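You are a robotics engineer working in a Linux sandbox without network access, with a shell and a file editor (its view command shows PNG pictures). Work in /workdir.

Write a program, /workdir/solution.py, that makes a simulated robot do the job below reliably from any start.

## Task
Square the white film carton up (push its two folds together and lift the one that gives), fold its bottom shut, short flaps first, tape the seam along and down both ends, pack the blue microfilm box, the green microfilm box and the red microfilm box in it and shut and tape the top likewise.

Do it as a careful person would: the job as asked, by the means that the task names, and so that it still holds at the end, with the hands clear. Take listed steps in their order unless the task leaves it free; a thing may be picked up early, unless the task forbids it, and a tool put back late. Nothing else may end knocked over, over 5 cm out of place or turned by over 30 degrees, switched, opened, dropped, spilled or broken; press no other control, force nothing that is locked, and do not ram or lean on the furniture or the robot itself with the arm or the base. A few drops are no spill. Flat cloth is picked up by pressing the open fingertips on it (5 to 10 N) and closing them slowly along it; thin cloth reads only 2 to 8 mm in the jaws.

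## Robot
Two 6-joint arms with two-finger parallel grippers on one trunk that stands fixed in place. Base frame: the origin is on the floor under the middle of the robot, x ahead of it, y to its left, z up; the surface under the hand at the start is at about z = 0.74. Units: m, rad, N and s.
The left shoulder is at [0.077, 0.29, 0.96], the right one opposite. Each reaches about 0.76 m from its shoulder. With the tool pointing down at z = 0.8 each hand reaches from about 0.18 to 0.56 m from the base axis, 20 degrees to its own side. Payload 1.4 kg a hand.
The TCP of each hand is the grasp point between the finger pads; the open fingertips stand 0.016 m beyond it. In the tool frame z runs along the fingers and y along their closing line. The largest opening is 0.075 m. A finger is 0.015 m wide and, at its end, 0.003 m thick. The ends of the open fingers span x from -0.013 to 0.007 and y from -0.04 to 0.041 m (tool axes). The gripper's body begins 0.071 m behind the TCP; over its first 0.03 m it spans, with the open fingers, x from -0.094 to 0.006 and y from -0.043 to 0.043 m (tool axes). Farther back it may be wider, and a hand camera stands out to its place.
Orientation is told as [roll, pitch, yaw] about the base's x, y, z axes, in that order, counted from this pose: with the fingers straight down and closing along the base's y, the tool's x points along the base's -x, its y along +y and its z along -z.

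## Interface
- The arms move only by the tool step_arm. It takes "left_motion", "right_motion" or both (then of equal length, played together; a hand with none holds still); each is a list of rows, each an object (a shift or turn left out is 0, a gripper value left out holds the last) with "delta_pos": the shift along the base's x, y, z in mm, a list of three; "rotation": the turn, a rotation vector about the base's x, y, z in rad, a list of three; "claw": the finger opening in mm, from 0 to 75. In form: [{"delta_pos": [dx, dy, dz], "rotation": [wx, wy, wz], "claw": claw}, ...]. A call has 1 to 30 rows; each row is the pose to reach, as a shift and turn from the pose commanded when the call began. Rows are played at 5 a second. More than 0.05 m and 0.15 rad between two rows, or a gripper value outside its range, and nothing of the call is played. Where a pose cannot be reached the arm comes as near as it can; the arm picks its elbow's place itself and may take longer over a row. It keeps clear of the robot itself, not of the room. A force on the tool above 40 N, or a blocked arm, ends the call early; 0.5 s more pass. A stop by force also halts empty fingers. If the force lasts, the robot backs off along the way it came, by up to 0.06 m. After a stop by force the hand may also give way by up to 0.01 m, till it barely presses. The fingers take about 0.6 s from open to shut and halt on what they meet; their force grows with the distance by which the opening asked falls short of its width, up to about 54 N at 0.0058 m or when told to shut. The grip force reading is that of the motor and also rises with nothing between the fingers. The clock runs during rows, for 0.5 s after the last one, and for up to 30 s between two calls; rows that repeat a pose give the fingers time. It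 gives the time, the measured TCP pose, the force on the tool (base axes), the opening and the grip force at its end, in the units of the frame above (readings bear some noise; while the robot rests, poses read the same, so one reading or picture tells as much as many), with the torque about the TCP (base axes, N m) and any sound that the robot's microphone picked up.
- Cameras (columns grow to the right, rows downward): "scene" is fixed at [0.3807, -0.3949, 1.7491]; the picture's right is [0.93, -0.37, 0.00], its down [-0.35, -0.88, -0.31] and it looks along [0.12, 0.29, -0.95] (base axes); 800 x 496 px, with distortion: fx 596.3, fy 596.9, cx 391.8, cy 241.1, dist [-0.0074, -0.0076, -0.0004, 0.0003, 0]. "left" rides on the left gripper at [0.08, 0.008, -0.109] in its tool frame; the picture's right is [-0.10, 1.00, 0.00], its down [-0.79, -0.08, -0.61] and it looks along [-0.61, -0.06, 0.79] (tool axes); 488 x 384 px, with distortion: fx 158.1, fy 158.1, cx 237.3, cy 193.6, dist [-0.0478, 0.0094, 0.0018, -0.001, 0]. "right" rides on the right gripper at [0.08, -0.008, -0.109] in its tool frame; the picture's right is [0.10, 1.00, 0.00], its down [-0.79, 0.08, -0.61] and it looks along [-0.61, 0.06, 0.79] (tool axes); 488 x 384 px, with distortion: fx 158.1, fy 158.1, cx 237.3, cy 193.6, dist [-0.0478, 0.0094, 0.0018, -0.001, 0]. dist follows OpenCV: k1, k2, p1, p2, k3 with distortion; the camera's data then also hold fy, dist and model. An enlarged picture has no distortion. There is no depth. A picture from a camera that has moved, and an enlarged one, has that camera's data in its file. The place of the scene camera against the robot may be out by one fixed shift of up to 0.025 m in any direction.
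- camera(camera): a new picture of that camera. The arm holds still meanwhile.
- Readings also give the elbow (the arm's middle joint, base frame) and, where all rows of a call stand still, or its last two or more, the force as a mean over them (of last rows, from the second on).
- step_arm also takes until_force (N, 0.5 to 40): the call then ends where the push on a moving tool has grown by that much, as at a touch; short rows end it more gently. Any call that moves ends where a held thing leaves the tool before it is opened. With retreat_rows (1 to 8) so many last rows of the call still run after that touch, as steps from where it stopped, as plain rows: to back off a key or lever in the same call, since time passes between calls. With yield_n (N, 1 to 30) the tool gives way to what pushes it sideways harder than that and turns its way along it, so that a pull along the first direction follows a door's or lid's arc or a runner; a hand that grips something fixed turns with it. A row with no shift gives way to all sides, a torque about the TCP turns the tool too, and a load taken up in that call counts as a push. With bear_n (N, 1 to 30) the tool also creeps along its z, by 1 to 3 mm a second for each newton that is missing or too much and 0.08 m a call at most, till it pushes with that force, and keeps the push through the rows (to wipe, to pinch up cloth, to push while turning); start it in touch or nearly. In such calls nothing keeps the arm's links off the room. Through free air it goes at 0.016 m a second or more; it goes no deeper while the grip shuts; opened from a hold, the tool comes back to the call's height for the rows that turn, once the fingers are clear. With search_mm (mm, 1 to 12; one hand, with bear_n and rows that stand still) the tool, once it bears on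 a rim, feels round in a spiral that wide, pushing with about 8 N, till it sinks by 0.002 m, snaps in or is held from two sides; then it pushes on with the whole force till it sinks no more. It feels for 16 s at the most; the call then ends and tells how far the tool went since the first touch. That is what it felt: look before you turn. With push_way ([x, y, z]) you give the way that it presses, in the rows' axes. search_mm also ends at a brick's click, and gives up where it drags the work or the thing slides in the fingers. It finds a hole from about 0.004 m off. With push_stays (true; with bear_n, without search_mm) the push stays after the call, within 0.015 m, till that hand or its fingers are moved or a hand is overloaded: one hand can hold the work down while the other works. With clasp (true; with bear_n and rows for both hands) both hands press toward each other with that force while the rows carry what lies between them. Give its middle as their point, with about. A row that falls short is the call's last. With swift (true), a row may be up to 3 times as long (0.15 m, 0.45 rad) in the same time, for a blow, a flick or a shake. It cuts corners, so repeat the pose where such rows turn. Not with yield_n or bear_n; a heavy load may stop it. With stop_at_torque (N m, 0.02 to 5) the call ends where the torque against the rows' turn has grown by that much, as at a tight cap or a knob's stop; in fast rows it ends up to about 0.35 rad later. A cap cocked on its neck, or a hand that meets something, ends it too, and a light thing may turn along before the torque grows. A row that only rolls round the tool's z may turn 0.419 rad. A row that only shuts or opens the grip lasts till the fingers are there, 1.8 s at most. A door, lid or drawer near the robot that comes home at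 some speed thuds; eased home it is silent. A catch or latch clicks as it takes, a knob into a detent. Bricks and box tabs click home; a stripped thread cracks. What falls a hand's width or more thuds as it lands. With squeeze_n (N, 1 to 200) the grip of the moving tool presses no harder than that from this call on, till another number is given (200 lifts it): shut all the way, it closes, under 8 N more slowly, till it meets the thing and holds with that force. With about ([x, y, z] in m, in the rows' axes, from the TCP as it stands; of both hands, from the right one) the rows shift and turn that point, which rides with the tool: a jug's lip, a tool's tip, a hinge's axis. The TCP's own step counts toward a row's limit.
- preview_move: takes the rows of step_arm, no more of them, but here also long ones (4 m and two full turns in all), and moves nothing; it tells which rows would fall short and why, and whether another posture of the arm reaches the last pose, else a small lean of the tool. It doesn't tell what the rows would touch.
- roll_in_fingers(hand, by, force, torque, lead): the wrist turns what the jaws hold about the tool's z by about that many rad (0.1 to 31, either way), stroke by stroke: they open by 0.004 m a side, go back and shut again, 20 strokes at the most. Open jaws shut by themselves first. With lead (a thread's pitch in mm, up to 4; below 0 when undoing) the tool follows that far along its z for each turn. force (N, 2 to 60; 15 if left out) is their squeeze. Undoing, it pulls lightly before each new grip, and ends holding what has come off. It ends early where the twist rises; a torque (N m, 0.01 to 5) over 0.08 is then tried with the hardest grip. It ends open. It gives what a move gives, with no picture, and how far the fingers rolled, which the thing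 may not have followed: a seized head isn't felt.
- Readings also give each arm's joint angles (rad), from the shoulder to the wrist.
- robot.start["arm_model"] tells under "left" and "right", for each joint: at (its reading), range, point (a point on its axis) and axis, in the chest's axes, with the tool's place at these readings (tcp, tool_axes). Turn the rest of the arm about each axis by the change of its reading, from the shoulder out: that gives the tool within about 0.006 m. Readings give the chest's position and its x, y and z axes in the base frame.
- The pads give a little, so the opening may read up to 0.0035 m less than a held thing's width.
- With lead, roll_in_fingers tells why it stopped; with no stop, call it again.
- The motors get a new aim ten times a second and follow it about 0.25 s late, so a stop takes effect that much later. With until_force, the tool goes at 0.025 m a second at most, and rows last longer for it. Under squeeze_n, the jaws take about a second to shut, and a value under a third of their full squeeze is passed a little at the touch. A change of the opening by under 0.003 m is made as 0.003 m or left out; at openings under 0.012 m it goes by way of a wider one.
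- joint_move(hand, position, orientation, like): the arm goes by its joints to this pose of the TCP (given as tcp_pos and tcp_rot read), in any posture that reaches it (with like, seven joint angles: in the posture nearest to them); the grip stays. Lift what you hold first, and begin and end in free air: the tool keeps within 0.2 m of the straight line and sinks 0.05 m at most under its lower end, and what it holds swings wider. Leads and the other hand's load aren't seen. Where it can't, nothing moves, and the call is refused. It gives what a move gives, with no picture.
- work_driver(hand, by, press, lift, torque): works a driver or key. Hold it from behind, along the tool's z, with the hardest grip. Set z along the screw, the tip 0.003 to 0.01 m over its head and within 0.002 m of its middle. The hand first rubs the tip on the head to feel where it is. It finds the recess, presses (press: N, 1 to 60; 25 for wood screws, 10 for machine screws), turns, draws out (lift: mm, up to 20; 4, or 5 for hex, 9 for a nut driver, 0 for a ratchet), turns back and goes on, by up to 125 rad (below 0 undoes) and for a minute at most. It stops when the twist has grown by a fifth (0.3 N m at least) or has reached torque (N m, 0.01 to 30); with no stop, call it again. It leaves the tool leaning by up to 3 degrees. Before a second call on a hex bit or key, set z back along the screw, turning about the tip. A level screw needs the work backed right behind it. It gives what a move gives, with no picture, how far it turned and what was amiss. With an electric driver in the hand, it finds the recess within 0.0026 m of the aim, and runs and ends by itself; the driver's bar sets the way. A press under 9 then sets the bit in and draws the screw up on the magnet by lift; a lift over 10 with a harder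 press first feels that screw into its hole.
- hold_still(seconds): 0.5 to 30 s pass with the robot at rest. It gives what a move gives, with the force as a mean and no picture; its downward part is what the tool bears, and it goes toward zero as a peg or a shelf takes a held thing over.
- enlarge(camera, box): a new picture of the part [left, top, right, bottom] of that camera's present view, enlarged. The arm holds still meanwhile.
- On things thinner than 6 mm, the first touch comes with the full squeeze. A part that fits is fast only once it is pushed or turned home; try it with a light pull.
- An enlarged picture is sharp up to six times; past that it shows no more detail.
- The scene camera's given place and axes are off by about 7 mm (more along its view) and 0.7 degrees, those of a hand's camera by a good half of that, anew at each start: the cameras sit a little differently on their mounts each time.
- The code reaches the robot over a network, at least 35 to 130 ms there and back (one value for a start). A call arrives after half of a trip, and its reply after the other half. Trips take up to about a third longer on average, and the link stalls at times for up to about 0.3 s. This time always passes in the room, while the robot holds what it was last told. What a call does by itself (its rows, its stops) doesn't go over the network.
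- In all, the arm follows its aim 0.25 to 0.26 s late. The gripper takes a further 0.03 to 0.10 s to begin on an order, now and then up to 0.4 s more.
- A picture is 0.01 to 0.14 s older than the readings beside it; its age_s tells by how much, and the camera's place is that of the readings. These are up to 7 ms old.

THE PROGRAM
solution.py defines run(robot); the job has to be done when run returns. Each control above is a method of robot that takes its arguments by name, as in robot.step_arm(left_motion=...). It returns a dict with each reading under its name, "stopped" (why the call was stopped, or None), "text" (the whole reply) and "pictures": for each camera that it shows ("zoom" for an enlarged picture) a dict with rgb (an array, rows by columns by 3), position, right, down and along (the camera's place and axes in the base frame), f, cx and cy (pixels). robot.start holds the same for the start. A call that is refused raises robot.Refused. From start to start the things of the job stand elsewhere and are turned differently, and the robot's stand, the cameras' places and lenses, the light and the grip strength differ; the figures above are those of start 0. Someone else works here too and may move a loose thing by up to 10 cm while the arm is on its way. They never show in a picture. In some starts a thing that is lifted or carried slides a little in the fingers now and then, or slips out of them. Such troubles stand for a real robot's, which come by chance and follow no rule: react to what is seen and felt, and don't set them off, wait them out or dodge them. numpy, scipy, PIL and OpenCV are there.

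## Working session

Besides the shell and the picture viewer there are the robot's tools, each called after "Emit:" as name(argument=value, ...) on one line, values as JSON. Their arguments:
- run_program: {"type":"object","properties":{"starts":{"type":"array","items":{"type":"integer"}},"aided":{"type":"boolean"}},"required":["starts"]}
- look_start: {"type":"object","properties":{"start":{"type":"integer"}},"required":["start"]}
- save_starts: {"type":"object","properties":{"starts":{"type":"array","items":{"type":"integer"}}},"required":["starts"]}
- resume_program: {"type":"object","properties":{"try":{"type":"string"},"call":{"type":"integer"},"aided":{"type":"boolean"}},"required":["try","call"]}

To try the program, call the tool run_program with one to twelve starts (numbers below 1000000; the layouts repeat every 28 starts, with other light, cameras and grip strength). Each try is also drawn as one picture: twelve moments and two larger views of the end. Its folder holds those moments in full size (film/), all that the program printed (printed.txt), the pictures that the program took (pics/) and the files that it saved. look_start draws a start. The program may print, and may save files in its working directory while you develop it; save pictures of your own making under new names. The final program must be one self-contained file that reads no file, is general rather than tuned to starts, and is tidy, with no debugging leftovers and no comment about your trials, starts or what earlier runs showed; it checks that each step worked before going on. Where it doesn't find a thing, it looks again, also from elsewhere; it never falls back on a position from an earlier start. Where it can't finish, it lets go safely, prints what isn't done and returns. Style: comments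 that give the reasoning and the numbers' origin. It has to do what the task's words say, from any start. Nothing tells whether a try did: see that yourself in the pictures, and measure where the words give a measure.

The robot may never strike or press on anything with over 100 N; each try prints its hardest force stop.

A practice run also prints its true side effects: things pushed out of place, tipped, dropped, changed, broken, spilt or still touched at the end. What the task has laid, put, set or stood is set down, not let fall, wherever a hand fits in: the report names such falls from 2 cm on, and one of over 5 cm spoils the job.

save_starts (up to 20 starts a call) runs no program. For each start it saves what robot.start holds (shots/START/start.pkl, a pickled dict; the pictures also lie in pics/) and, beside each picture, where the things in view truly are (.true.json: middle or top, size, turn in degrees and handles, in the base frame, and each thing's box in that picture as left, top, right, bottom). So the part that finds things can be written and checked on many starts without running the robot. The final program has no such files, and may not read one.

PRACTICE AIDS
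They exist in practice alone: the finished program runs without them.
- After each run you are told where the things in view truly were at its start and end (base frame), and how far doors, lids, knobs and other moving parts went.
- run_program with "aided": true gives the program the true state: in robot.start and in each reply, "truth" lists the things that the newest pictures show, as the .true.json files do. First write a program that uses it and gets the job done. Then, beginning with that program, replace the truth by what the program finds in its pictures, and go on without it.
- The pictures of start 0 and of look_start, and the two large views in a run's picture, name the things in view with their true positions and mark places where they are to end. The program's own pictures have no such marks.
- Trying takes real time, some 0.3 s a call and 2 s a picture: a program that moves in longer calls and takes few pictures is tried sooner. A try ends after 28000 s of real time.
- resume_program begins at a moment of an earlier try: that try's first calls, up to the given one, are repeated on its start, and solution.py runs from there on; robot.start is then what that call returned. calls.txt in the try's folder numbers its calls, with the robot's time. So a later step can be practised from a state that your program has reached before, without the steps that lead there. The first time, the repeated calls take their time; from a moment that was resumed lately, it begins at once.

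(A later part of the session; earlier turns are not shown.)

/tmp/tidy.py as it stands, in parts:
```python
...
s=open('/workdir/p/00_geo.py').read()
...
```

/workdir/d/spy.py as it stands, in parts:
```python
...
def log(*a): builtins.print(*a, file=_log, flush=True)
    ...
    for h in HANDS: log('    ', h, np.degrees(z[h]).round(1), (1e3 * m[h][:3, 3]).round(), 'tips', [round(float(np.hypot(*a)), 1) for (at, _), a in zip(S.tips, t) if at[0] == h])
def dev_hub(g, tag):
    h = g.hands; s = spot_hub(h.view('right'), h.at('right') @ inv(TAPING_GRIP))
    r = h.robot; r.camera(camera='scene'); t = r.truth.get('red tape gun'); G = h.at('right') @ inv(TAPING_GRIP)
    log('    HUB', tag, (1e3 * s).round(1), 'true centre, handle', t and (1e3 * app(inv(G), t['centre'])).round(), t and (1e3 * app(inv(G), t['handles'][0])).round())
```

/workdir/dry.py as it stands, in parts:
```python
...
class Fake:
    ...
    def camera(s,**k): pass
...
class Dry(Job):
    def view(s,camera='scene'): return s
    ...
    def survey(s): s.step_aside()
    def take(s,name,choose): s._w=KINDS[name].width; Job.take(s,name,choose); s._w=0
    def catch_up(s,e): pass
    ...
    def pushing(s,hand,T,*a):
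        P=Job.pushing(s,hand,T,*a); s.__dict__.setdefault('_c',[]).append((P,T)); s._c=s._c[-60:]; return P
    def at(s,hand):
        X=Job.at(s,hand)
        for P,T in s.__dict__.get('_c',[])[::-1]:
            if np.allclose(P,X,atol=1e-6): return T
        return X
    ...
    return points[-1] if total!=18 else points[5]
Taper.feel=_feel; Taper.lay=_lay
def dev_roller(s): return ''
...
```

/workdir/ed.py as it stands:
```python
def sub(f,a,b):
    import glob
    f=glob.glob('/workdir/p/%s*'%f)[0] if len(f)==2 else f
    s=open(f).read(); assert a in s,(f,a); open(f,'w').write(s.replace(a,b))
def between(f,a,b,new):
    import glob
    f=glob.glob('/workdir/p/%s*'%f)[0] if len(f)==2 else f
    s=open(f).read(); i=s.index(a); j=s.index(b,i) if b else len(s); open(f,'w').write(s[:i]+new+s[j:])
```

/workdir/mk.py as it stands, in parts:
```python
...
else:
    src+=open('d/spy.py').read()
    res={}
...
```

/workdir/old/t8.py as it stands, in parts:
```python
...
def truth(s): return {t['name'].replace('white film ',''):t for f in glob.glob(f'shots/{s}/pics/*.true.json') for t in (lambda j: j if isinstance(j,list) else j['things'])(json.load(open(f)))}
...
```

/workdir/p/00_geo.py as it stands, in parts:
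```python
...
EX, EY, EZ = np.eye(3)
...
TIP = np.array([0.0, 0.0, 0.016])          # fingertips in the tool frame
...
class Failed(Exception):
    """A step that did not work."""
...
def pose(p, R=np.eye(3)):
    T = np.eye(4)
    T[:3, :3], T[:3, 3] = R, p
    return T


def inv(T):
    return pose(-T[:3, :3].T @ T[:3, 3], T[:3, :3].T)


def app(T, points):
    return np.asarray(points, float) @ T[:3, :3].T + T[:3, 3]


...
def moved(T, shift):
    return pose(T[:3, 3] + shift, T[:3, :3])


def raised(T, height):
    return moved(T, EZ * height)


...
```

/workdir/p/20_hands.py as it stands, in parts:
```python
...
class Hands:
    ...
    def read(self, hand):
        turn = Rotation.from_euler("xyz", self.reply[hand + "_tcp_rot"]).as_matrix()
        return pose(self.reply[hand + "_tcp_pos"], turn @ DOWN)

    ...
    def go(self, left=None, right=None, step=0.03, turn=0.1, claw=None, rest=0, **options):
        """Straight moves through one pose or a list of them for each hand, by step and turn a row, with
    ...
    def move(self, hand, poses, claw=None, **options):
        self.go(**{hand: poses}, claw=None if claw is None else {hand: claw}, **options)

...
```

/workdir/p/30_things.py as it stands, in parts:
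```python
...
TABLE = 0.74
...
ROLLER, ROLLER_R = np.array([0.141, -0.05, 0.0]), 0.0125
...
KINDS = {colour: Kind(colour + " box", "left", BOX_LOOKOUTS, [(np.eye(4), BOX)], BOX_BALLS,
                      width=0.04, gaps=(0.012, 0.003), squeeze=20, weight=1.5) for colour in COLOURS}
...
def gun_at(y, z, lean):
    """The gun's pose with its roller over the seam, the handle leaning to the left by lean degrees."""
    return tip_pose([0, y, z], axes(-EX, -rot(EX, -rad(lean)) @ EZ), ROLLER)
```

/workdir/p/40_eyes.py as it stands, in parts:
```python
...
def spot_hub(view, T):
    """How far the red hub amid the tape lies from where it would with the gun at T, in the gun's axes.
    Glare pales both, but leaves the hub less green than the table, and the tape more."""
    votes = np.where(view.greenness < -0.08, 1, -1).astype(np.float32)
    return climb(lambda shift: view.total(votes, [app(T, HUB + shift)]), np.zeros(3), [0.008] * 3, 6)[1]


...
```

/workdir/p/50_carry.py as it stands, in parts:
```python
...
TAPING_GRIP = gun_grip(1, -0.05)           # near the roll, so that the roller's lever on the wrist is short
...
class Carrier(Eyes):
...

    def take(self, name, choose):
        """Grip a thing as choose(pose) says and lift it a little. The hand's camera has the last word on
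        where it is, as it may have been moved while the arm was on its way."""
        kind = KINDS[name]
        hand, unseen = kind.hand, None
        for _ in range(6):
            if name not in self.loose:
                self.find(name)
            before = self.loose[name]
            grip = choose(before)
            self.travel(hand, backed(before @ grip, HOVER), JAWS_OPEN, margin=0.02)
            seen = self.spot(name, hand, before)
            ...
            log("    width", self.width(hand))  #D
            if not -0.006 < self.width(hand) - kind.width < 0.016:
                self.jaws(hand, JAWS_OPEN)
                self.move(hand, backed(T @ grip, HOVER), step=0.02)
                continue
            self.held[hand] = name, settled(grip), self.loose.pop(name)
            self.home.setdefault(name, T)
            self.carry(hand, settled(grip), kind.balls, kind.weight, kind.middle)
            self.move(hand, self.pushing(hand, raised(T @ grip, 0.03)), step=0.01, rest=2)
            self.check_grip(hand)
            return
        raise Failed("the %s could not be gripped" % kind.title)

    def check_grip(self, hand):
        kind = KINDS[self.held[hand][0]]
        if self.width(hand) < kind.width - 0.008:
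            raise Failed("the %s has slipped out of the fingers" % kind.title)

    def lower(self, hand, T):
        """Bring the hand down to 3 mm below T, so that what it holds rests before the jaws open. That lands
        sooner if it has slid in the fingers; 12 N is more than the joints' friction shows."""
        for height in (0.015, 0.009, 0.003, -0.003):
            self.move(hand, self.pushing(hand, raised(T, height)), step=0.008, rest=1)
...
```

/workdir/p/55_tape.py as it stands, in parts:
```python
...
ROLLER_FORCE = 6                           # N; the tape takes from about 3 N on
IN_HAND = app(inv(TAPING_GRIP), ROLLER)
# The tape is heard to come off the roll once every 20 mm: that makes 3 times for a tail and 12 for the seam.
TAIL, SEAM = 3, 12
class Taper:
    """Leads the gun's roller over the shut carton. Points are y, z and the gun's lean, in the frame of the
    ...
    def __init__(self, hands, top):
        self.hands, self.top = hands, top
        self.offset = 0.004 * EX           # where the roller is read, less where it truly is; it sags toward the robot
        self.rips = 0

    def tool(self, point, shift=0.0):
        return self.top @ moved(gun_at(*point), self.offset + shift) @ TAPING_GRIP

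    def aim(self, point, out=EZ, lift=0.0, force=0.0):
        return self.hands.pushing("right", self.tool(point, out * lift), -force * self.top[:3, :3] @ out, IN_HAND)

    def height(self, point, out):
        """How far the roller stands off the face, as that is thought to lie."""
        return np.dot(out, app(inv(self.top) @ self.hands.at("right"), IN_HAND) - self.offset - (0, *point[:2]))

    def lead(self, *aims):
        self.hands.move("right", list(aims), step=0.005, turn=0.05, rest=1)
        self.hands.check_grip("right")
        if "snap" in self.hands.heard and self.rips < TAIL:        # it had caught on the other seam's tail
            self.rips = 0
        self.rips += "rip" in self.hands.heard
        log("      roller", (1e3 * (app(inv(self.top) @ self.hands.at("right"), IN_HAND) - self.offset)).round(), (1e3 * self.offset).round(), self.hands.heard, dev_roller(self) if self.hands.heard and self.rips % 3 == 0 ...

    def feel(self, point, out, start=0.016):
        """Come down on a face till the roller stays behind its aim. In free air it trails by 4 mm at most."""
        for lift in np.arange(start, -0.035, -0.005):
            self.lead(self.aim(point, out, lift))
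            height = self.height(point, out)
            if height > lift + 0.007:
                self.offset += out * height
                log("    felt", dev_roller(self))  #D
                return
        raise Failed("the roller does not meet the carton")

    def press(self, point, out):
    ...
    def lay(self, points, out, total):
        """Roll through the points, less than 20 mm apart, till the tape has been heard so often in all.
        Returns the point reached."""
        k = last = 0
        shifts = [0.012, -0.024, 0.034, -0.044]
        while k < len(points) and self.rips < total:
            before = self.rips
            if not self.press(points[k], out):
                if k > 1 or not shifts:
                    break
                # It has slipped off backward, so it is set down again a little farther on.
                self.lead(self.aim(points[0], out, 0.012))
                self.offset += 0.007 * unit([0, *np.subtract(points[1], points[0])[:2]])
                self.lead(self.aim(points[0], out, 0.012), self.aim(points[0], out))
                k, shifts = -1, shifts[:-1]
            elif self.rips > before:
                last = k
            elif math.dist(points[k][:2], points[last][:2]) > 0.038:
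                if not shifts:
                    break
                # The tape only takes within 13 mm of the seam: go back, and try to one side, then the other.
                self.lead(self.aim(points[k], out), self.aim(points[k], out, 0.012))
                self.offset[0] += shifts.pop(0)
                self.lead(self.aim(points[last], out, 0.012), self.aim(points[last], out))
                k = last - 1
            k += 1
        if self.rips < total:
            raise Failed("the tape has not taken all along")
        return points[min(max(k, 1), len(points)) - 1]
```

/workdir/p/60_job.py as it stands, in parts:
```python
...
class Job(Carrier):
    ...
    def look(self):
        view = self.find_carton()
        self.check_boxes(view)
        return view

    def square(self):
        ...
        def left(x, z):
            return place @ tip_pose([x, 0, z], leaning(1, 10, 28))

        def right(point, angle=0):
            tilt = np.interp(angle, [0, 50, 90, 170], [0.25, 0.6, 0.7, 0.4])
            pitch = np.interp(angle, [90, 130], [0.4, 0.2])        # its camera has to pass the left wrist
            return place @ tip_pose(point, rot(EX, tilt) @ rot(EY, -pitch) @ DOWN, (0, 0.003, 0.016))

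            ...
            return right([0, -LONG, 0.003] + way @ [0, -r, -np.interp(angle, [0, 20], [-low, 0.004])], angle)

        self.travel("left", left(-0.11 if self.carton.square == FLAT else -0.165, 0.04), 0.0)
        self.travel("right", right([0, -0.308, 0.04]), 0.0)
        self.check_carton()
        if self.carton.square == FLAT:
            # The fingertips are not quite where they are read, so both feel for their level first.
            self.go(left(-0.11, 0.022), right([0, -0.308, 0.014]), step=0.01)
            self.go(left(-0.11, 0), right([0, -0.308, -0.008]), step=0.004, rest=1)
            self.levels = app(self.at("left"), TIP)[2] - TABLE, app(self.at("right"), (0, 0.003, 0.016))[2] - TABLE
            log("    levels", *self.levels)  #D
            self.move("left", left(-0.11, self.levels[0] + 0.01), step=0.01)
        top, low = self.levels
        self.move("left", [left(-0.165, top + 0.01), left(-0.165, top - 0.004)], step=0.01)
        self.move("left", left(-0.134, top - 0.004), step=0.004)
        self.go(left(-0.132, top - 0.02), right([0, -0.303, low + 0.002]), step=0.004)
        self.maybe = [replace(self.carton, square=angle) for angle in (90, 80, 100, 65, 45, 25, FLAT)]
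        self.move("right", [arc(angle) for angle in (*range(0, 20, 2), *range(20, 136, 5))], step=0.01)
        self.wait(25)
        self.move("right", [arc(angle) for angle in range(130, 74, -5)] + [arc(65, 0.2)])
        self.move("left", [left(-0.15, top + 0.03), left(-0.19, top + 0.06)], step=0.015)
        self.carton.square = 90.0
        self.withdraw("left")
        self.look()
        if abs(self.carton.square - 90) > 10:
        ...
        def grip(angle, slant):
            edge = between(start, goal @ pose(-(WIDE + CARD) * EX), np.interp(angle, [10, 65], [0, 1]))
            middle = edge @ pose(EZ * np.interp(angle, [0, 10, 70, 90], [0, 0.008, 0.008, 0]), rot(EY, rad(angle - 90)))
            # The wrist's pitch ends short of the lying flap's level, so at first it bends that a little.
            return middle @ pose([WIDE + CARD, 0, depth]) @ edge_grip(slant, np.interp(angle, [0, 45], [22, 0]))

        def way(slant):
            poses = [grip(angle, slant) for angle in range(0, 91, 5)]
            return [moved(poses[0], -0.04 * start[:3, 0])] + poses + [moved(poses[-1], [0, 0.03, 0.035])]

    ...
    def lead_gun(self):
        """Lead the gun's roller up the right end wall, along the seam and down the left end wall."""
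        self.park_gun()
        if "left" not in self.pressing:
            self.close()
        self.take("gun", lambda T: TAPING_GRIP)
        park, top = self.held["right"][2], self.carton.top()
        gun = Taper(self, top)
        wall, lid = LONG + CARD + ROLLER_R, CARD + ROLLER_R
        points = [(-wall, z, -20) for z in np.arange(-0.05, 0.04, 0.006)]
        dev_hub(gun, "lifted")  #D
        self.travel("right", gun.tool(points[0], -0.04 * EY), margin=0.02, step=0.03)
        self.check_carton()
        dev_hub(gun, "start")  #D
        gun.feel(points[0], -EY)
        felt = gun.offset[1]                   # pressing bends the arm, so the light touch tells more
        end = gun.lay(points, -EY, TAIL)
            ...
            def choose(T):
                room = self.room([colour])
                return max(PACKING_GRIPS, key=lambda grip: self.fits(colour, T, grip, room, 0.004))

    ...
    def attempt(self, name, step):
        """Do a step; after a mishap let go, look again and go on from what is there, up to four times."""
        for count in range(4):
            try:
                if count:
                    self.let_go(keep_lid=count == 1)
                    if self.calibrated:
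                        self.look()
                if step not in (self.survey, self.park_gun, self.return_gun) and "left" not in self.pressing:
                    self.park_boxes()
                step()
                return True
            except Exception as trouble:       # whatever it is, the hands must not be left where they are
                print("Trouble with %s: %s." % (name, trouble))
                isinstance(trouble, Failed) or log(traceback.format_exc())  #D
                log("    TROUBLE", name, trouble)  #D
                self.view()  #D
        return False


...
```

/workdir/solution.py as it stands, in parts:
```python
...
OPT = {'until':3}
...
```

```bash
cd /workdir && cat > e1.py <<'EOF'
from ed import *
sub('60','''            self.go(left(-0.11, 0), right([0, -0.308, -0.008]), step=0.004, rest=1)
''','''            self.go(self.pushing("left", left(-0.11, 0.013), -12 * EZ), right([0, -0.308, -0.008]), step=0.004, rest=1)
''')
sub('60','''            log("    levels", *self.levels)  #D
''','''            log("    levels", *self.levels, app(inv(place) @ self.at("left"), TIP))  #D
''')
sub('60','''        self.move("left", left(-0.134, top - 0.004), step=0.004)
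        self.go(left(-0.132, top - 0.02), right([0, -0.303, low + 0.002]), step=0.004)
''','''        # It slides in till it nudges the short flap's edge. The ledge lies 7 mm below the top, the table 10.5 mm.
        for x in (-0.134, -0.127, -0.12):
            self.move("left", left(x, top - 0.004), step=0.004)
            self.go(left(x + 0.002, top - 0.02), right([0, -0.303, low + 0.002]), step=0.004)
            log("    ledge", app(inv(place) @ self.at("left"), TIP) - top * EZ)  #D
            if app(self.at("left"), TIP)[2] - TABLE > top - 0.009:
                break
''')
# following the gun in the fingers
sub('55','''IN_HAND = app(inv(TAPING_GRIP), ROLLER)
''','')
sub('55','''        self.rips = 0

    def tool(self, point, shift=0.0):
        return self.top @ moved(gun_at(*point), self.offset + shift) @ TAPING_GRIP

    def aim(self, point, out=EZ, lift=0.0, force=0.0):
        return self.hands.pushing("right", self.tool(point, out * lift), -force * self.top[:3, :3] @ out, IN_HAND)

    def height(self, point, out):
        """How far the roller stands off the face, as that is thought to lie."""
        return np.dot(out, app(inv(self.top) @ self.hands.at("right"), IN_HAND) - self.offset - (0, *point[:2]))
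''','''        self.rips = 0
        self.seat, self.slip = self.hub(), np.zeros(3)         # the gun is gripped, but not yet lifted

    def hub(self):
        return spot_hub(self.hands.view("right"), self.hands.at("right") @ inv(TAPING_GRIP))

    def watch(self):
        """Follow the gun as it slips in the fingers; True if it has since the last look. It slides along its
        handle, or it pivots between the pads, which moves the roller 2.3 times as far as the hub."""
        slip = (self.hub() - self.seat) * (1, 0, 2.3)
        log("    slip", (1e3 * slip).round(), dev_hub(self))  #D
        if np.linalg.norm(slip) > 0.04:
            raise Failed("the tape gun has slipped too far in the fingers")
        if np.linalg.norm(slip - self.slip) < 0.005:
            return False
        self.slip = slip
        return True

    def roller(self):
        return app(inv(TAPING_GRIP), ROLLER + self.slip)

    def tool(self, point, shift=0.0):
        return self.top @ moved(gun_at(*point), self.offset + shift) @ pose(-self.slip) @ TAPING_GRIP

    def aim(self, point, out=EZ, lift=0.0, force=0.0):
        return self.hands.pushing("right", self.tool(point, out * lift), -force * self.top[:3, :3] @ out, self.roller())

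    def height(self, point, out):
        """How far the roller stands off the face, as that is thought to lie."""
        return np.dot(out, app(inv(self.top) @ self.hands.at("right"), self.roller()) - self.offset - (0, *point[:2]))
''')
sub('55','app(inv(self.top) @ self.hands.at("right"), IN_HAND)','app(inv(self.top) @ self.hands.at("right"), self.roller())')
sub('55','''        for lift in np.arange(start, -0.035, -0.005):
''','''        if self.watch():
            self.lead(self.aim(point, out, start + 0.012))
        for lift in np.arange(start, -0.035, -0.005):
''')
sub('55','''                # The tape only takes within 13 mm of the seam: go back, and try to one side, then the other.
                self.lead(self.aim(points[k], out), self.aim(points[k], out, 0.012))
                self.offset[0] += shifts.pop(0)
''','''                # The tape only takes within 13 mm of the seam. So go back and, unless a slip is to blame, try
                # to one side, then the other.
                self.lead(self.aim(points[k], out), self.aim(points[k], out, 0.012))
                if not self.watch():
                    self.offset[0] += shifts.pop(0)
''')
sub('50','''    def take(self, name, choose):
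        """Grip a thing as choose(pose) says and lift it a little. The hand's camera has the last word on
        where it is, as it may have been moved while the arm was on its way."""
''','''    def grip(self, name, choose):
        """Grip a thing as choose(pose) says. The hand's camera has the last word on where it is, as it may
        have been moved while the arm was on its way."""
''')
sub('50','''            self.move(hand, self.pushing(hand, raised(T @ grip, 0.03)), step=0.01, rest=2)
            self.check_grip(hand)
            return
        raise Failed("the %s could not be gripped" % kind.title)
''','''            return
        raise Failed("the %s could not be gripped" % kind.title)

    def lift(self, hand):
        self.move(hand, self.pushing(hand, raised(self.aim[hand], 0.03)), step=0.01, rest=2)
        self.check_grip(hand)

    def take(self, name, choose):
        self.grip(name, choose)
        self.lift(KINDS[name].hand)
''')
sub('60','''        self.take("gun", lambda T: TAPING_GRIP)
        park, top = self.held["right"][2], self.carton.top()
        gun = Taper(self, top)
''','''        self.grip("gun", lambda T: TAPING_GRIP)
        park, top = self.held["right"][2], self.carton.top()
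        gun = Taper(self, top)
        self.lift("right")
''')
import re
f='p/60_job.py'; s=open(f).read(); s=''.join(l for l in s.splitlines(True) if 'dev_hub' not in l); open(f,'w').write(s)
between('d/spy.py','def dev_hub','','''def dev_hub(g):
    h = g.hands; r = h.robot
    if not OPT.get('hub'): return ''
    r.camera(camera='scene'); t = r.truth.get('red tape gun'); G = h.at('right') @ inv(TAPING_GRIP)
    return 'true centre, handle', t and (1e3 * app(inv(G), t['centre'])).round(), t and (1e3 * app(inv(G), t['handles'][0])).round()
''')
sub('60','for count in range(4):','for count in range(5):')
sub('60','up to four times."""','in five tries at most."""')
sub('dry.py','''    def take(s,name,choose): s._w=KINDS[name].width; Job.take(s,name,choose); s._w=0''','''    def grip(s,name,choose): s._w=KINDS[name].width; Job.grip(s,name,choose); s._w=0''')
sub('dry.py','Taper.feel=_feel;','Taper.hub=lambda s: np.zeros(3)\nTaper.feel=_feel;')
EOF
python3 e1.py; grep -n "def grip\|\.grip(\|self\.grip\b" p/*.py | head -20; sed -n '/def lay(/,$p' p/55_tape.py
```

```text
p/10_arm.py:99:def gripper_balls(opening):
p/50_carry.py:39:    def grip(self, name, choose):
p/50_carry.py:83:        self.grip(name, choose)
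p/60_job.py:181:        def grip(angle, slant):
p/60_job.py:211:        def grips(carton, lift=0.0):
p/60_job.py:233:    def grip_flaps(self, *hands):
p/60_job.py:442:        self.grip("gun", lambda T: TAPING_GRIP)
    def lay(self, points, out, total):
        """Roll through the points, less than 20 mm apart, till the tape has been heard so often in all.
        Returns the point reached."""
        k = last = 0
        shifts = [0.012, -0.024, 0.034, -0.044]
        while k < len(points) and self.rips < total:
            before = self.rips
            if not self.press(points[k], out):
                if k > 1 or not shifts:
                    break
                # It has slipped off backward, so it is set down again a little farther on.
                self.lead(self.aim(points[0], out, 0.012))
                self.offset += 0.007 * unit([0, *np.subtract(points[1], points[0])[:2]])
                self.lead(self.aim(points[0], out, 0.012), self.aim(points[0], out))
                k, shifts = -1, shifts[:-1]
            elif self.rips > before:
                last = k
            elif math.dist(points[k][:2], points[last][:2]) > 0.038:
                if not shifts:
                    break
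                # The tape only takes within 13 mm of the seam. So go back and, unless a slip is to blame, try
                # to one side, then the other.
                self.lead(self.aim(points[k], out), self.aim(points[k], out, 0.012))
                if not self.watch():
                    self.offset[0] += shifts.pop(0)
                self.lead(self.aim(points[last], out, 0.012), self.aim(points[last], out))
                k = last - 1
            k += 1
        if self.rips < total:
            raise Failed("the tape has not taken all along")
        return points[min(max(k, 1), len(points)) - 1]
```

```bash
cd /workdir && cat > e1.py <<'EOF'
from ed import *
sub('55','''        if self.watch():
            self.lead(self.aim(point, out, start + 0.012))
''','''        self.watch()
''')
EOF
python3 e1.py; Q=1 python3 dry.py 5 | cut -c1-150; OPT="{'retry':1,'hub':1}" python3 mk.py
```

```text
5 4 standing it bottom up t=207 cpu=1.0 (9, 4) (21, 4) arms 173 {'l:carton': 4} 
5 5 folding the bottom shu t=330 cpu=2.0 (14, 4) (12, 4) arms 44 {'l:carton': -9, 'r:carton': -17} 
5 8 laying the carton on i t=518 cpu=0.7 (9, 5) (9, 5) arms 217 {'r:carton': -22} 
5 10 packing the boxes t=646 cpu=1.8 (14, 4) (99, None) arms 318 {'l:carton': -1} 
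5 11 folding the top shut t=795 cpu=2.4 (10, 4) (14, 4) arms 44 {'l:carton': -5, 'r:carton': -17} 
```

Emit:
run_program(starts=[160,164,165,166,167,168,169,170], aided=true)

```text
start 160: the program ran to its end; ended at 938 s after 506 calls; force stops 0; side effects: film tape gun is still touched; picture: runs/107_start160/film.png
truly, at the start (base frame, m): blue microfilm box middle [0.407, 0.16, 0.789], turned 9.0 degrees; white film carton inside top [0.386, -0.02, 0.828], turned -100.0 degrees; green microfilm box middle [0.347, 0.227, 0.789], turned 5.0 degrees; red microfilm box middle [0.556, 0.254, 0.789], turned 4.0 degrees; white film carton back bottom flap middle [0.306, -0.178, 0.752], turned to 0.0 degrees (shut 90.0, open 0.0); white film carton front bottom flap middle [0.337, -0.011, 0.742], turned to 0.0 degrees (shut 90.0, open 0.0); white film carton left bottom flap middle [0.348, 0.023, 0.749], turned to 0.0 degrees (shut 90.0, open 0.0); white film carton back wall middle [0.406, -0.196, 0.752], turned to 178.0 degrees (shut 90.0, open 0.0); white film carton left wall middle [0.443, 0.005, 0.749], turned to 2.0 degrees (shut 90.0, open 0.0); white film carton back top flap middle [0.506, -0.215, 0.752], turned to 0.0 degrees (shut 90.0, open 0.0); white film carton front top flap middle [0.537, -0.048, 0.742], turned to 0.0 degrees (shut 90.0, open 0.0); white film carton left top flap middle [0.539, -0.013, 0.749], turned to 0.0 degrees (shut 90.0, open 0.0)
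truly, at the end (base frame, m): white film carton middle [0.365, -0.127, 0.884], turned -103.0 degrees; blue microfilm box middle [0.473, 0.329, 0.789], turned -93.0 degrees; white film carton inside top [0.45, -0.146, 0.936], turned -103.0 degrees; green microfilm box middle [0.389, 0.331, 0.789], turned 87.0 degrees; red microfilm box middle [0.305, 0.333, 0.789], turned 87.0 degrees; red tape gun middle [0.504, 0.084, 1.03], turned -102.0 degrees; white film carton left wall middle [0.477, -0.027, 0.884], turned to 89.8 degrees (shut 90.0, open 0.0); white film carton left bottom flap middle [0.467, -0.069, 0.938], turned to 90.0 degrees (shut 90.0, open 0.0); white film carton left top flap middle [0.477, -0.027, 0.787], turned to 0.0 degrees (shut 90.0, open 0.0); white film carton back bottom flap middle [0.493, -0.156, 0.942], turned to 90.2 degrees (shut 90.0, open 0.0); white film carton front bottom flap middle [0.408, -0.136, 0.942], turned to 90.3 degrees (shut 90.0, open 0.0); white film carton back wall middle [0.535, -0.165, 0.884], turned to 90.2 degrees (shut 90.0, open 0.0); white film carton right bottom flap middle [0.433, -0.223, 0.938], turned to 90.0 degrees (shut 90.0, open 0.0); white film carton front top flap middle [0.366, -0.127, 0.783], turned to 0.1 degrees (shut 90.0, open 0.0); white film carton right wall middle [0.424, -0.265, 0.884], turned to 89.8 degrees (shut 90.0, open 0.0)
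truly, parts that move: white film carton back bottom flap turns from 90 (shut) to 0 (open) degrees: 0 at the start, -12.8 to 90.3 on the way, 90.2 at the end; white film carton front bottom flap turns from 90 (shut) to 0 (open) degrees: 0 at the start, 0 to 90.3 on the way, 90.3 at the end; white film carton left bottom flap turns from 90 (shut) to 0 (open) degrees: 0 at the start, 0 to 102.7 on the way, 90 at the end; white film carton back wall turns from 90 (shut) to 0 (open) degrees: 178 at the start, 46 to 178 on the way, 90.2 at the end; white film carton left wall turns from 90 (shut) to 0 (open) degrees: 2 at the start, 2 to 134 on the way, 89.8 at the end; white film carton back top flap turns from 90 (shut) to 0 (open) degrees: 0 at the start, 0 to 4.8 on the way, 2 at the end; white film carton front top flap turns from 90 (shut) to 0 (open) degrees: 0 at the start, -1.3 to 2.9 on the way, 0.1 at the end; white film carton left top flap turns from 90 (shut) to 0 (open) degrees: 0 at the start, 0 to 0 on the way, 0 at the end
Trouble with moving the boxes aside: the red box could not be gripped.
Trouble with taping the bottom: the tape gun has slipped too far in the fingers.
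Trouble with taping the bottom: a move was cut short: stopped in row 6 (right hand): the held thing left the tool.
Trouble with taping the bottom: a pose is out of reach.
Trouble with taping the bottom: the tape gun has slipped too far in the fingers.
Trouble with taping the bottom: a pose is out of reach.

start 164: the program ran to its end; ended at 1237 s after 595 calls; force stops 0; side effects: none; picture: runs/107_start164/film.png
truly, at the start (base frame, m): white film carton middle [0.408, -0.156, 0.742], turned -94.0 degrees; blue microfilm box middle [0.303, 0.185, 0.789], turned 11.0 degrees; white film carton inside top [0.356, -0.152, 0.828], turned -94.0 degrees; green microfilm box middle [0.463, 0.15, 0.789], turned -100.0 degrees; red microfilm box middle [0.475, 0.054, 0.789], turned 5.0 degrees; white film carton left bottom flap middle [0.314, -0.113, 0.749], turned to 0.0 degrees (shut 90.0, open 0.0); white film carton front bottom flap middle [0.307, -0.148, 0.742], turned to 0.0 degrees (shut 90.0, open 0.0); white film carton left wall middle [0.411, -0.121, 0.749], turned to 2.0 degrees (shut 90.0, open 0.0); white film carton back bottom flap middle [0.294, -0.317, 0.752], turned to 0.0 degrees (shut 90.0, open 0.0); white film carton left top flap middle [0.508, -0.128, 0.749], turned to 0.0 degrees (shut 90.0, open 0.0); white film carton front top flap middle [0.509, -0.164, 0.742], turned to 0.0 degrees (shut 90.0, open 0.0); white film carton back wall middle [0.395, -0.325, 0.752], turned to 178.0 degrees (shut 90.0, open 0.0); white film carton back top flap middle [0.496, -0.333, 0.752], turned to 0.0 degrees (shut 90.0, open 0.0)
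truly, at the end (base frame, m): white film carton middle [0.53, -0.182, 0.8], turned -90.0 degrees; red microfilm box middle [0.429, -0.123, 0.796], turned 0.0 degrees; white film carton right top flap middle [0.443, -0.262, 0.854], turned to 90.0 degrees (shut 90.0, open 0.0); white film carton right wall middle [0.444, -0.306, 0.8], turned to 88.9 degrees (shut 90.0, open 0.0); white film carton back top flap middle [0.4, -0.186, 0.858], turned to 90.3 degrees (shut 90.0, open 0.0); red tape gun middle [0.382, -0.551, 0.769], turned 15.0 degrees; white film carton back wall middle [0.357, -0.186, 0.8], turned to 91.1 degrees (shut 90.0, open 0.0); white film carton front top flap middle [0.487, -0.182, 0.858], turned to 90.1 degrees (shut 90.0, open 0.0); white film carton left top flap middle [0.444, -0.105, 0.854], turned to 90.0 degrees (shut 90.0, open 0.0); white film carton left wall middle [0.443, -0.062, 0.8], turned to 88.9 degrees (shut 90.0, open 0.0)
truly, parts that move: white film carton left bottom flap turns from 90 (shut) to 0 (open) degrees: 0 at the start, 0 to 99.9 on the way, 89.7 at the end; white film carton front bottom flap turns from 90 (shut) to 0 (open) degrees: 0 at the start, -0.9 to 90.3 on the way, 90 at the end; white film carton left wall turns from 90 (shut) to 0 (open) degrees: 2 at the start, 2 to 133.3 on the way, 88.9 at the end; white film carton back bottom flap turns from 90 (shut) to 0 (open) degrees: 0 at the start, -13.2 to 90.3 on the way, 90.1 at the end; white film carton left top flap turns from 90 (shut) to 0 (open) degrees: 0 at the start, -0.3 to 94.6 on the way, 90 at the end; white film carton front top flap turns from 90 (shut) to 0 (open) degrees: 0 at the start, -14 to 90.3 on the way, 90.1 at the end; white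 film carton back wall turns from 90 (shut) to 0 (open) degrees: 178 at the start, 46.7 to 178 on the way, 91.1 at the end; white film carton back top flap turns from 90 (shut) to 0 (open) degrees: 0 at the start, -0.3 to 90.3 on the way, 90.3 at the end
Trouble with moving the boxes aside: a move was cut short: stopped in row 5 (left hand): the held thing left the tool.
ok t=1237

start 165: the program ran to its end; ended at 1204 s after 586 calls; force stops 0; side effects: none; picture: runs/107_start165/film.png
truly, at the start (base frame, m): white film carton middle [0.483, -0.153, 0.742], turned -76.0 degrees; blue microfilm box middle [0.495, 0.072, 0.789], turned -171.0 degrees; white film carton inside top [0.433, -0.165, 0.828], turned -76.0 degrees; green microfilm box middle [0.48, 0.194, 0.789], turned 109.0 degrees; red microfilm box middle [0.694, 0.037, 0.789], turned -100.0 degrees; white film carton left bottom flap middle [0.38, -0.142, 0.749], turned to 0.0 degrees (shut 90.0, open 0.0); white film carton front bottom flap middle [0.385, -0.177, 0.742], turned to 0.0 degrees (shut 90.0, open 0.0); white film carton left wall middle [0.475, -0.119, 0.749], turned to 2.0 degrees (shut 90.0, open 0.0); white film carton back bottom flap middle [0.426, -0.342, 0.752], turned to 0.0 degrees (shut 90.0, open 0.0); white film carton back wall middle [0.524, -0.318, 0.752], turned to 178.0 degrees (shut 90.0, open 0.0); white film carton left top flap middle [0.569, -0.095, 0.749], turned to 0.0 degrees (shut 90.0, open 0.0); white film carton front top flap middle [0.582, -0.128, 0.742], turned to 0.0 degrees (shut 90.0, open 0.0); white film carton back top flap middle [0.622, -0.293, 0.752], turned to 0.0 degrees (shut 90.0, open 0.0)
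truly, at the end (base frame, m): white film carton middle [0.541, -0.161, 0.8], turned -87.0 degrees; red microfilm box middle [0.437, -0.106, 0.796], turned 3.0 degrees; white film carton right top flap middle [0.457, -0.246, 0.854], turned to 90.0 degrees (shut 90.0, open 0.0); white film carton right wall middle [0.46, -0.289, 0.8], turned to 88.7 degrees (shut 90.0, open 0.0); white film carton back top flap middle [0.41, -0.171, 0.858], turned to 90.2 degrees (shut 90.0, open 0.0); white film carton back wall middle [0.367, -0.173, 0.8], turned to 91.3 degrees (shut 90.0, open 0.0); white film carton front top flap middle [0.497, -0.163, 0.858], turned to 90.0 degrees (shut 90.0, open 0.0); white film carton left top flap middle [0.451, -0.088, 0.854], turned to 90.0 degrees (shut 90.0, open 0.0); red tape gun middle [0.599, -0.533, 0.769], turned 5.0 degrees; white film carton left wall middle [0.447, -0.045, 0.8], turned to 88.7 degrees (shut 90.0, open 0.0)
truly, parts that move: white film carton left bottom flap turns from 90 (shut) to 0 (open) degrees: 0 at the start, 0 to 100.4 on the way, 89.7 at the end; white film carton front bottom flap turns from 90 (shut) to 0 (open) degrees: 0 at the start, -1.3 to 90.3 on the way, 90 at the end; white film carton left wall turns from 90 (shut) to 0 (open) degrees: 2 at the start, 2 to 133.4 on the way, 88.7 at the end; white film carton back bottom flap turns from 90 (shut) to 0 (open) degrees: 0 at the start, -10.2 to 90.3 on the way, 90 at the end; white film carton back wall turns from 90 (shut) to 0 (open) degrees: 178 at the start, 46.6 to 178 on the way, 91.3 at the end; white film carton left top flap turns from 90 (shut) to 0 (open) degrees: 0 at the start, 0 to 94.3 on the way, 90 at the end; white film carton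 front top flap turns from 90 (shut) to 0 (open) degrees: 0 at the start, -12.4 to 90.3 on the way, 90 at the end; white film carton back top flap turns from 90 (shut) to 0 (open) degrees: 0 at the start, -0.5 to 90.3 on the way, 90.2 at the end
ok t=1204

start 166: the program ran to its end; ended at 1227 s after 580 calls; force stops 0; side effects: none; picture: runs/107_start166/film.png
truly, at the start (base frame, m): blue microfilm box middle [0.31, 0.172, 0.789], turned -170.0 degrees; white film carton inside top [0.412, -0.025, 0.828], turned -97.0 degrees; green microfilm box middle [0.457, 0.26, 0.789], turned -40.0 degrees; red microfilm box middle [0.501, 0.149, 0.789], turned 162.0 degrees; white film carton front bottom flap middle [0.363, -0.018, 0.742], turned to 0.0 degrees (shut 90.0, open 0.0); white film carton back bottom flap middle [0.341, -0.187, 0.752], turned to 0.0 degrees (shut 90.0, open 0.0); white film carton left bottom flap middle [0.372, 0.016, 0.749], turned to 0.0 degrees (shut 90.0, open 0.0); white film carton back wall middle [0.442, -0.2, 0.752], turned to 178.0 degrees (shut 90.0, open 0.0); white film carton left wall middle [0.468, 0.003, 0.749], turned to 2.0 degrees (shut 90.0, open 0.0); white film carton front top flap middle [0.564, -0.045, 0.742], turned to 0.0 degrees (shut 90.0, open 0.0); white film carton left top flap middle [0.565, -0.009, 0.749], turned to 0.0 degrees (shut 90.0, open 0.0); white film carton back top flap middle [0.542, -0.213, 0.752], turned to 0.0 degrees (shut 90.0, open 0.0)
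truly, at the end (base frame, m): white film carton middle [0.54, -0.158, 0.8], turned -87.0 degrees; red microfilm box middle [0.433, -0.105, 0.796], turned -177.0 degrees; white film carton right top flap middle [0.457, -0.242, 0.854], turned to 90.0 degrees (shut 90.0, open 0.0); white film carton right wall middle [0.46, -0.285, 0.8], turned to 89.1 degrees (shut 90.0, open 0.0); white film carton back top flap middle [0.41, -0.168, 0.858], turned to 90.3 degrees (shut 90.0, open 0.0); red tape gun middle [0.462, -0.516, 0.769], turned 36.0 degrees; white film carton back wall middle [0.367, -0.17, 0.8], turned to 90.9 degrees (shut 90.0, open 0.0); white film carton front top flap middle [0.497, -0.16, 0.858], turned to 90.2 degrees (shut 90.0, open 0.0); white film carton left top flap middle [0.449, -0.085, 0.854], turned to 90.0 degrees (shut 90.0, open 0.0); white film carton left wall middle [0.446, -0.042, 0.8], turned to 89.1 degrees (shut 90.0, open 0.0)
truly, parts that move: white film carton front bottom flap turns from 90 (shut) to 0 (open) degrees: 0 at the start, -1.2 to 90.3 on the way, 90 at the end; white film carton back bottom flap turns from 90 (shut) to 0 (open) degrees: 0 at the start, -13.6 to 90.3 on the way, 90 at the end; white film carton left bottom flap turns from 90 (shut) to 0 (open) degrees: 0 at the start, 0 to 101 on the way, 89.8 at the end; white film carton back wall turns from 90 (shut) to 0 (open) degrees: 178 at the start, 46.3 to 178 on the way, 90.9 at the end; white film carton left wall turns from 90 (shut) to 0 (open) degrees: 2 at the start, 2 to 133.7 on the way, 89.1 at the end; white film carton front top flap turns from 90 (shut) to 0 (open) degrees: 0 at the start, -14.1 to 90.3 on the way, 90.2 at the end; white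 film carton left top flap turns from 90 (shut) to 0 (open) degrees: 0 at the start, 0 to 95.1 on the way, 90 at the end; white film carton back top flap turns from 90 (shut) to 0 (open) degrees: 0 at the start, -0.2 to 90.3 on the way, 90.3 at the end
ok t=1227

start 167: the program ran to its end; ended at 1234 s after 581 calls; force stops 0; side effects: none; picture: runs/107_start167/film.png
truly, at the start (base frame, m): white film carton middle [0.47, -0.134, 0.742], turned -98.0 degrees; blue microfilm box middle [0.436, 0.24, 0.789], turned 102.0 degrees; white film carton inside top [0.419, -0.126, 0.828], turned -98.0 degrees; green microfilm box middle [0.547, 0.079, 0.789], turned 19.0 degrees; red microfilm box middle [0.672, 0.229, 0.789], turned 69.0 degrees; white film carton left bottom flap middle [0.379, -0.085, 0.749], turned to 0.0 degrees (shut 90.0, open 0.0); white film carton front bottom flap middle [0.37, -0.12, 0.742], turned to 0.0 degrees (shut 90.0, open 0.0); white film carton back bottom flap middle [0.346, -0.288, 0.752], turned to 0.0 degrees (shut 90.0, open 0.0); white film carton left wall middle [0.475, -0.099, 0.749], turned to 2.0 degrees (shut 90.0, open 0.0); white film carton back wall middle [0.447, -0.302, 0.752], turned to 178.0 degrees (shut 90.0, open 0.0); white film carton left top flap middle [0.572, -0.112, 0.749], turned to 0.0 degrees (shut 90.0, open 0.0); white film carton front top flap middle [0.571, -0.148, 0.742], turned to 0.0 degrees (shut 90.0, open 0.0); white film carton back top flap middle [0.547, -0.316, 0.752], turned to 0.0 degrees (shut 90.0, open 0.0)
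truly, at the end (base frame, m): white film carton middle [0.541, -0.169, 0.8], turned -87.0 degrees; red microfilm box middle [0.435, -0.111, 0.796], turned -178.0 degrees; white film carton right top flap middle [0.458, -0.252, 0.854], turned to 90.0 degrees (shut 90.0, open 0.0); white film carton right wall middle [0.46, -0.295, 0.8], turned to 90.1 degrees (shut 90.0, open 0.0); white film carton back top flap middle [0.411, -0.175, 0.858], turned to 90.3 degrees (shut 90.0, open 0.0); red tape gun middle [0.459, -0.503, 0.769], turned 17.0 degrees; white film carton back wall middle [0.368, -0.177, 0.8], turned to 89.9 degrees (shut 90.0, open 0.0); white film carton front top flap middle [0.498, -0.171, 0.858], turned to 90.1 degrees (shut 90.0, open 0.0); white film carton left top flap middle [0.45, -0.094, 0.854], turned to 90.0 degrees (shut 90.0, open 0.0); white film carton left wall middle [0.448, -0.051, 0.8], turned to 90.1 degrees (shut 90.0, open 0.0)
truly, parts that move: white film carton left bottom flap turns from 90 (shut) to 0 (open) degrees: 0 at the start, 0 to 100.9 on the way, 89.7 at the end; white film carton front bottom flap turns from 90 (shut) to 0 (open) degrees: 0 at the start, -1 to 90.3 on the way, 90 at the end; white film carton back bottom flap turns from 90 (shut) to 0 (open) degrees: 0 at the start, -13.1 to 90.3 on the way, 90 at the end; white film carton left wall turns from 90 (shut) to 0 (open) degrees: 2 at the start, 2 to 134.3 on the way, 90.1 at the end; white film carton back wall turns from 90 (shut) to 0 (open) degrees: 178 at the start, 45.7 to 178 on the way, 89.9 at the end; white film carton left top flap turns from 90 (shut) to 0 (open) degrees: 0 at the start, -0.1 to 95.3 on the way, 90 at the end; white film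 carton front top flap turns from 90 (shut) to 0 (open) degrees: 0 at the start, -14.1 to 90.3 on the way, 90.1 at the end; white film carton back top flap turns from 90 (shut) to 0 (open) degrees: 0 at the start, -0.1 to 90.3 on the way, 90.3 at the end
ok t=1234

start 168: the program ran to its end; ended at 1273 s after 621 calls; force stops 0; side effects: none; picture: runs/107_start168/film.png
truly, at the start (base frame, m): white film carton middle [0.483, -0.135, 0.742], turned -84.0 degrees; blue microfilm box middle [0.567, 0.081, 0.789], turned -43.0 degrees; white film carton inside top [0.431, -0.14, 0.828], turned -84.0 degrees; green microfilm box middle [0.513, 0.218, 0.789], turned -129.0 degrees; red microfilm box middle [0.404, 0.153, 0.789], turned 63.0 degrees; white film carton left bottom flap middle [0.382, -0.11, 0.749], turned to 0.0 degrees (shut 90.0, open 0.0); white film carton front bottom flap middle [0.382, -0.146, 0.742], turned to 0.0 degrees (shut 90.0, open 0.0); white film carton back bottom flap middle [0.4, -0.314, 0.752], turned to 0.0 degrees (shut 90.0, open 0.0); white film carton left wall middle [0.479, -0.1, 0.749], turned to 2.0 degrees (shut 90.0, open 0.0); white film carton back wall middle [0.5, -0.304, 0.752], turned to 178.0 degrees (shut 90.0, open 0.0); white film carton left top flap middle [0.576, -0.09, 0.749], turned to 0.0 degrees (shut 90.0, open 0.0); white film carton front top flap middle [0.583, -0.124, 0.742], turned to 0.0 degrees (shut 90.0, open 0.0); white film carton back top flap middle [0.601, -0.293, 0.752], turned to 0.0 degrees (shut 90.0, open 0.0)
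truly, at the end (base frame, m): white film carton middle [0.543, -0.166, 0.8], turned -87.0 degrees; red tape gun middle [0.62, -0.706, 0.769], turned 124.0 degrees; white film carton right wall middle [0.462, -0.29, 0.8], turned to 90.7 degrees (shut 90.0, open 0.0); white film carton right top flap middle [0.46, -0.247, 0.854], turned to 90.0 degrees (shut 90.0, open 0.0)
truly, parts that move: white film carton left bottom flap turns from 90 (shut) to 0 (open) degrees: 0 at the start, 0 to 99.5 on the way, 89.7 at the end; white film carton front bottom flap turns from 90 (shut) to 0 (open) degrees: 0 at the start, -1.5 to 90.3 on the way, 90 at the end; white film carton back bottom flap turns from 90 (shut) to 0 (open) degrees: 0 at the start, -13.9 to 90.3 on the way, 90 at the end; white film carton left wall turns from 90 (shut) to 0 (open) degrees: 2 at the start, 2 to 133.6 on the way, 90.7 at the end; white film carton back wall turns from 90 (shut) to 0 (open) degrees: 178 at the start, 46.4 to 178 on the way, 89.3 at the end; white film carton left top flap turns from 90 (shut) to 0 (open) degrees: 0 at the start, 0 to 92.6 on the way, 90 at the end; white film carton front top flap turns from 90 (shut) to 0 (open) degrees: 0 at the start, -13.9 to 90.3 on the way, 90.2 at the end; white film carton back top flap turns from 90 (shut) to 0 (open) degrees: 0 at the start, -0.2 to 90.3 on the way, 90.3 at the end
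Trouble with taping the top: a move was cut short: stopped in row 28 (right hand): the held thing left the tool.
Trouble with putting the tape gun back: no grip reaches the tape gun.
Trouble with putting the tape gun back: no grip reaches the tape gun.
Trouble with putting the tape gun back: no grip reaches the tape gun.
Trouble with putting the tape gun back: no grip reaches the tape gun.
Trouble with putting the tape gun back: no grip reaches the tape gun.

start 169: the program ran to its end; ended at 1192 s after 575 calls; force stops 0; side effects: none; picture: runs/107_start169/film.png
truly, at the start (base frame, m): white film carton middle [0.516, -0.161, 0.742], turned -87.0 degrees; blue microfilm box middle [0.51, 0.204, 0.789], turned 26.0 degrees; white film carton inside top [0.464, -0.163, 0.828], turned -87.0 degrees; green microfilm box middle [0.625, 0.081, 0.789], turned 37.0 degrees; red microfilm box middle [0.638, 0.271, 0.789], turned 75.0 degrees; white film carton left bottom flap middle [0.417, -0.13, 0.749], turned to 0.0 degrees (shut 90.0, open 0.0); white film carton front bottom flap middle [0.414, -0.165, 0.742], turned to 0.0 degrees (shut 90.0, open 0.0); white film carton left wall middle [0.514, -0.126, 0.749], turned to 2.0 degrees (shut 90.0, open 0.0); white film carton back bottom flap middle [0.422, -0.335, 0.752], turned to 0.0 degrees (shut 90.0, open 0.0); white film carton left top flap middle [0.611, -0.121, 0.749], turned to 0.0 degrees (shut 90.0, open 0.0); white film carton back wall middle [0.523, -0.331, 0.752], turned to 178.0 degrees (shut 90.0, open 0.0); white film carton front top flap middle [0.617, -0.156, 0.742], turned to 0.0 degrees (shut 90.0, open 0.0)
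truly, at the end (base frame, m): white film carton middle [0.545, -0.168, 0.8], turned -88.0 degrees; red microfilm box middle [0.442, -0.109, 0.796], turned -177.0 degrees; white film carton right top flap middle [0.46, -0.251, 0.854], turned to 90.0 degrees (shut 90.0, open 0.0); white film carton right wall middle [0.462, -0.295, 0.8], turned to 88.5 degrees (shut 90.0, open 0.0); white film carton back top flap middle [0.415, -0.176, 0.858], turned to 90.2 degrees (shut 90.0, open 0.0); white film carton back wall middle [0.372, -0.177, 0.8], turned to 91.5 degrees (shut 90.0, open 0.0); white film carton front top flap middle [0.502, -0.169, 0.858], turned to 90.2 degrees (shut 90.0, open 0.0); white film carton left top flap middle [0.457, -0.094, 0.854], turned to 90.0 degrees (shut 90.0, open 0.0); red tape gun middle [0.587, -0.537, 0.769], turned 16.0 degrees; white film carton left wall middle [0.455, -0.051, 0.8], turned to 88.5 degrees (shut 90.0, open 0.0)
truly, parts that move: white film carton left bottom flap turns from 90 (shut) to 0 (open) degrees: 0 at the start, 0 to 99 on the way, 89.7 at the end; white film carton front bottom flap turns from 90 (shut) to 0 (open) degrees: 0 at the start, -1.9 to 90.3 on the way, 90 at the end; white film carton left wall turns from 90 (shut) to 0 (open) degrees: 2 at the start, 2 to 132.9 on the way, 88.5 at the end; white film carton back bottom flap turns from 90 (shut) to 0 (open) degrees: 0 at the start, -13.7 to 90.3 on the way, 90 at the end; white film carton left top flap turns from 90 (shut) to 0 (open) degrees: 0 at the start, -0.7 to 93 on the way, 90 at the end; white film carton back wall turns from 90 (shut) to 0 (open) degrees: 178 at the start, 47.1 to 178 on the way, 91.5 at the end; white film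 carton front top flap turns from 90 (shut) to 0 (open) degrees: 0 at the start, -15.1 to 90.3 on the way, 90.2 at the end; white film carton back top flap turns from 90 (shut) to 0 (open) degrees: 0 at the start, 0 to 90.3 on the way, 90.2 at the end
ok t=1192

start 170: the program ran to its end; ended at 1226 s after 584 calls; force stops 0; side effects: none; picture: runs/107_start170/film.png
truly, at the start (base frame, m): white film carton middle [0.469, -0.175, 0.742], turned -50.0 degrees; blue microfilm box middle [0.391, 0.169, 0.789], turned -16.0 degrees; white film carton inside top [0.429, -0.209, 0.828], turned -50.0 degrees; green microfilm box middle [0.416, 0.07, 0.789], turned 129.0 degrees; red microfilm box middle [0.543, 0.171, 0.789], turned -76.0 degrees; white film carton left bottom flap middle [0.372, -0.212, 0.749], turned to 0.0 degrees (shut 90.0, open 0.0); white film carton front bottom flap middle [0.391, -0.241, 0.742], turned to 0.0 degrees (shut 90.0, open 0.0); white film carton left wall middle [0.446, -0.149, 0.749], turned to 2.0 degrees (shut 90.0, open 0.0); white film carton left top flap middle [0.52, -0.085, 0.749], turned to 0.0 degrees (shut 90.0, open 0.0); white film carton front top flap middle [0.546, -0.11, 0.742], turned to 0.0 degrees (shut 90.0, open 0.0); white film carton back bottom flap middle [0.501, -0.37, 0.752], turned to 0.0 degrees (shut 90.0, open 0.0); white film carton back wall middle [0.579, -0.305, 0.752], turned to 178.0 degrees (shut 90.0, open 0.0)
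truly, at the end (base frame, m): white film carton middle [0.536, -0.172, 0.8], turned -89.0 degrees; red microfilm box middle [0.434, -0.114, 0.796], turned -1.0 degrees; white film carton right top flap middle [0.45, -0.253, 0.854], turned to 90.0 degrees (shut 90.0, open 0.0); white film carton right wall middle [0.451, -0.296, 0.8], turned to 89.3 degrees (shut 90.0, open 0.0); white film carton back top flap middle [0.406, -0.176, 0.858], turned to 90.3 degrees (shut 90.0, open 0.0); white film carton back wall middle [0.362, -0.176, 0.8], turned to 90.7 degrees (shut 90.0, open 0.0); white film carton front top flap middle [0.493, -0.172, 0.858], turned to 90.2 degrees (shut 90.0, open 0.0); white film carton left top flap middle [0.448, -0.095, 0.854], turned to 90.0 degrees (shut 90.0, open 0.0); white film carton left wall middle [0.447, -0.052, 0.8], turned to 89.3 degrees (shut 90.0, open 0.0)
truly, parts that move: white film carton left bottom flap turns from 90 (shut) to 0 (open) degrees: 0 at the start, 0 to 102.4 on the way, 89.7 at the end; white film carton front bottom flap turns from 90 (shut) to 0 (open) degrees: 0 at the start, -1.5 to 90.3 on the way, 90 at the end; white film carton left wall turns from 90 (shut) to 0 (open) degrees: 2 at the start, 2 to 133.4 on the way, 89.3 at the end; white film carton left top flap turns from 90 (shut) to 0 (open) degrees: 0 at the start, -0.1 to 95 on the way, 90 at the end; white film carton front top flap turns from 90 (shut) to 0 (open) degrees: 0 at the start, -14.3 to 90.3 on the way, 90.2 at the end; white film carton back bottom flap turns from 90 (shut) to 0 (open) degrees: 0 at the start, -14 to 90.3 on the way, 90 at the end; white film carton back wall turns from 90 (shut) to 0 (open) degrees: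 178 at the start, 46.6 to 178 on the way, 90.7 at the end; white film carton back top flap turns from 90 (shut) to 0 (open) degrees: 0 at the start, 0 to 90.3 on the way, 90.3 at the end
ok t=1226
```

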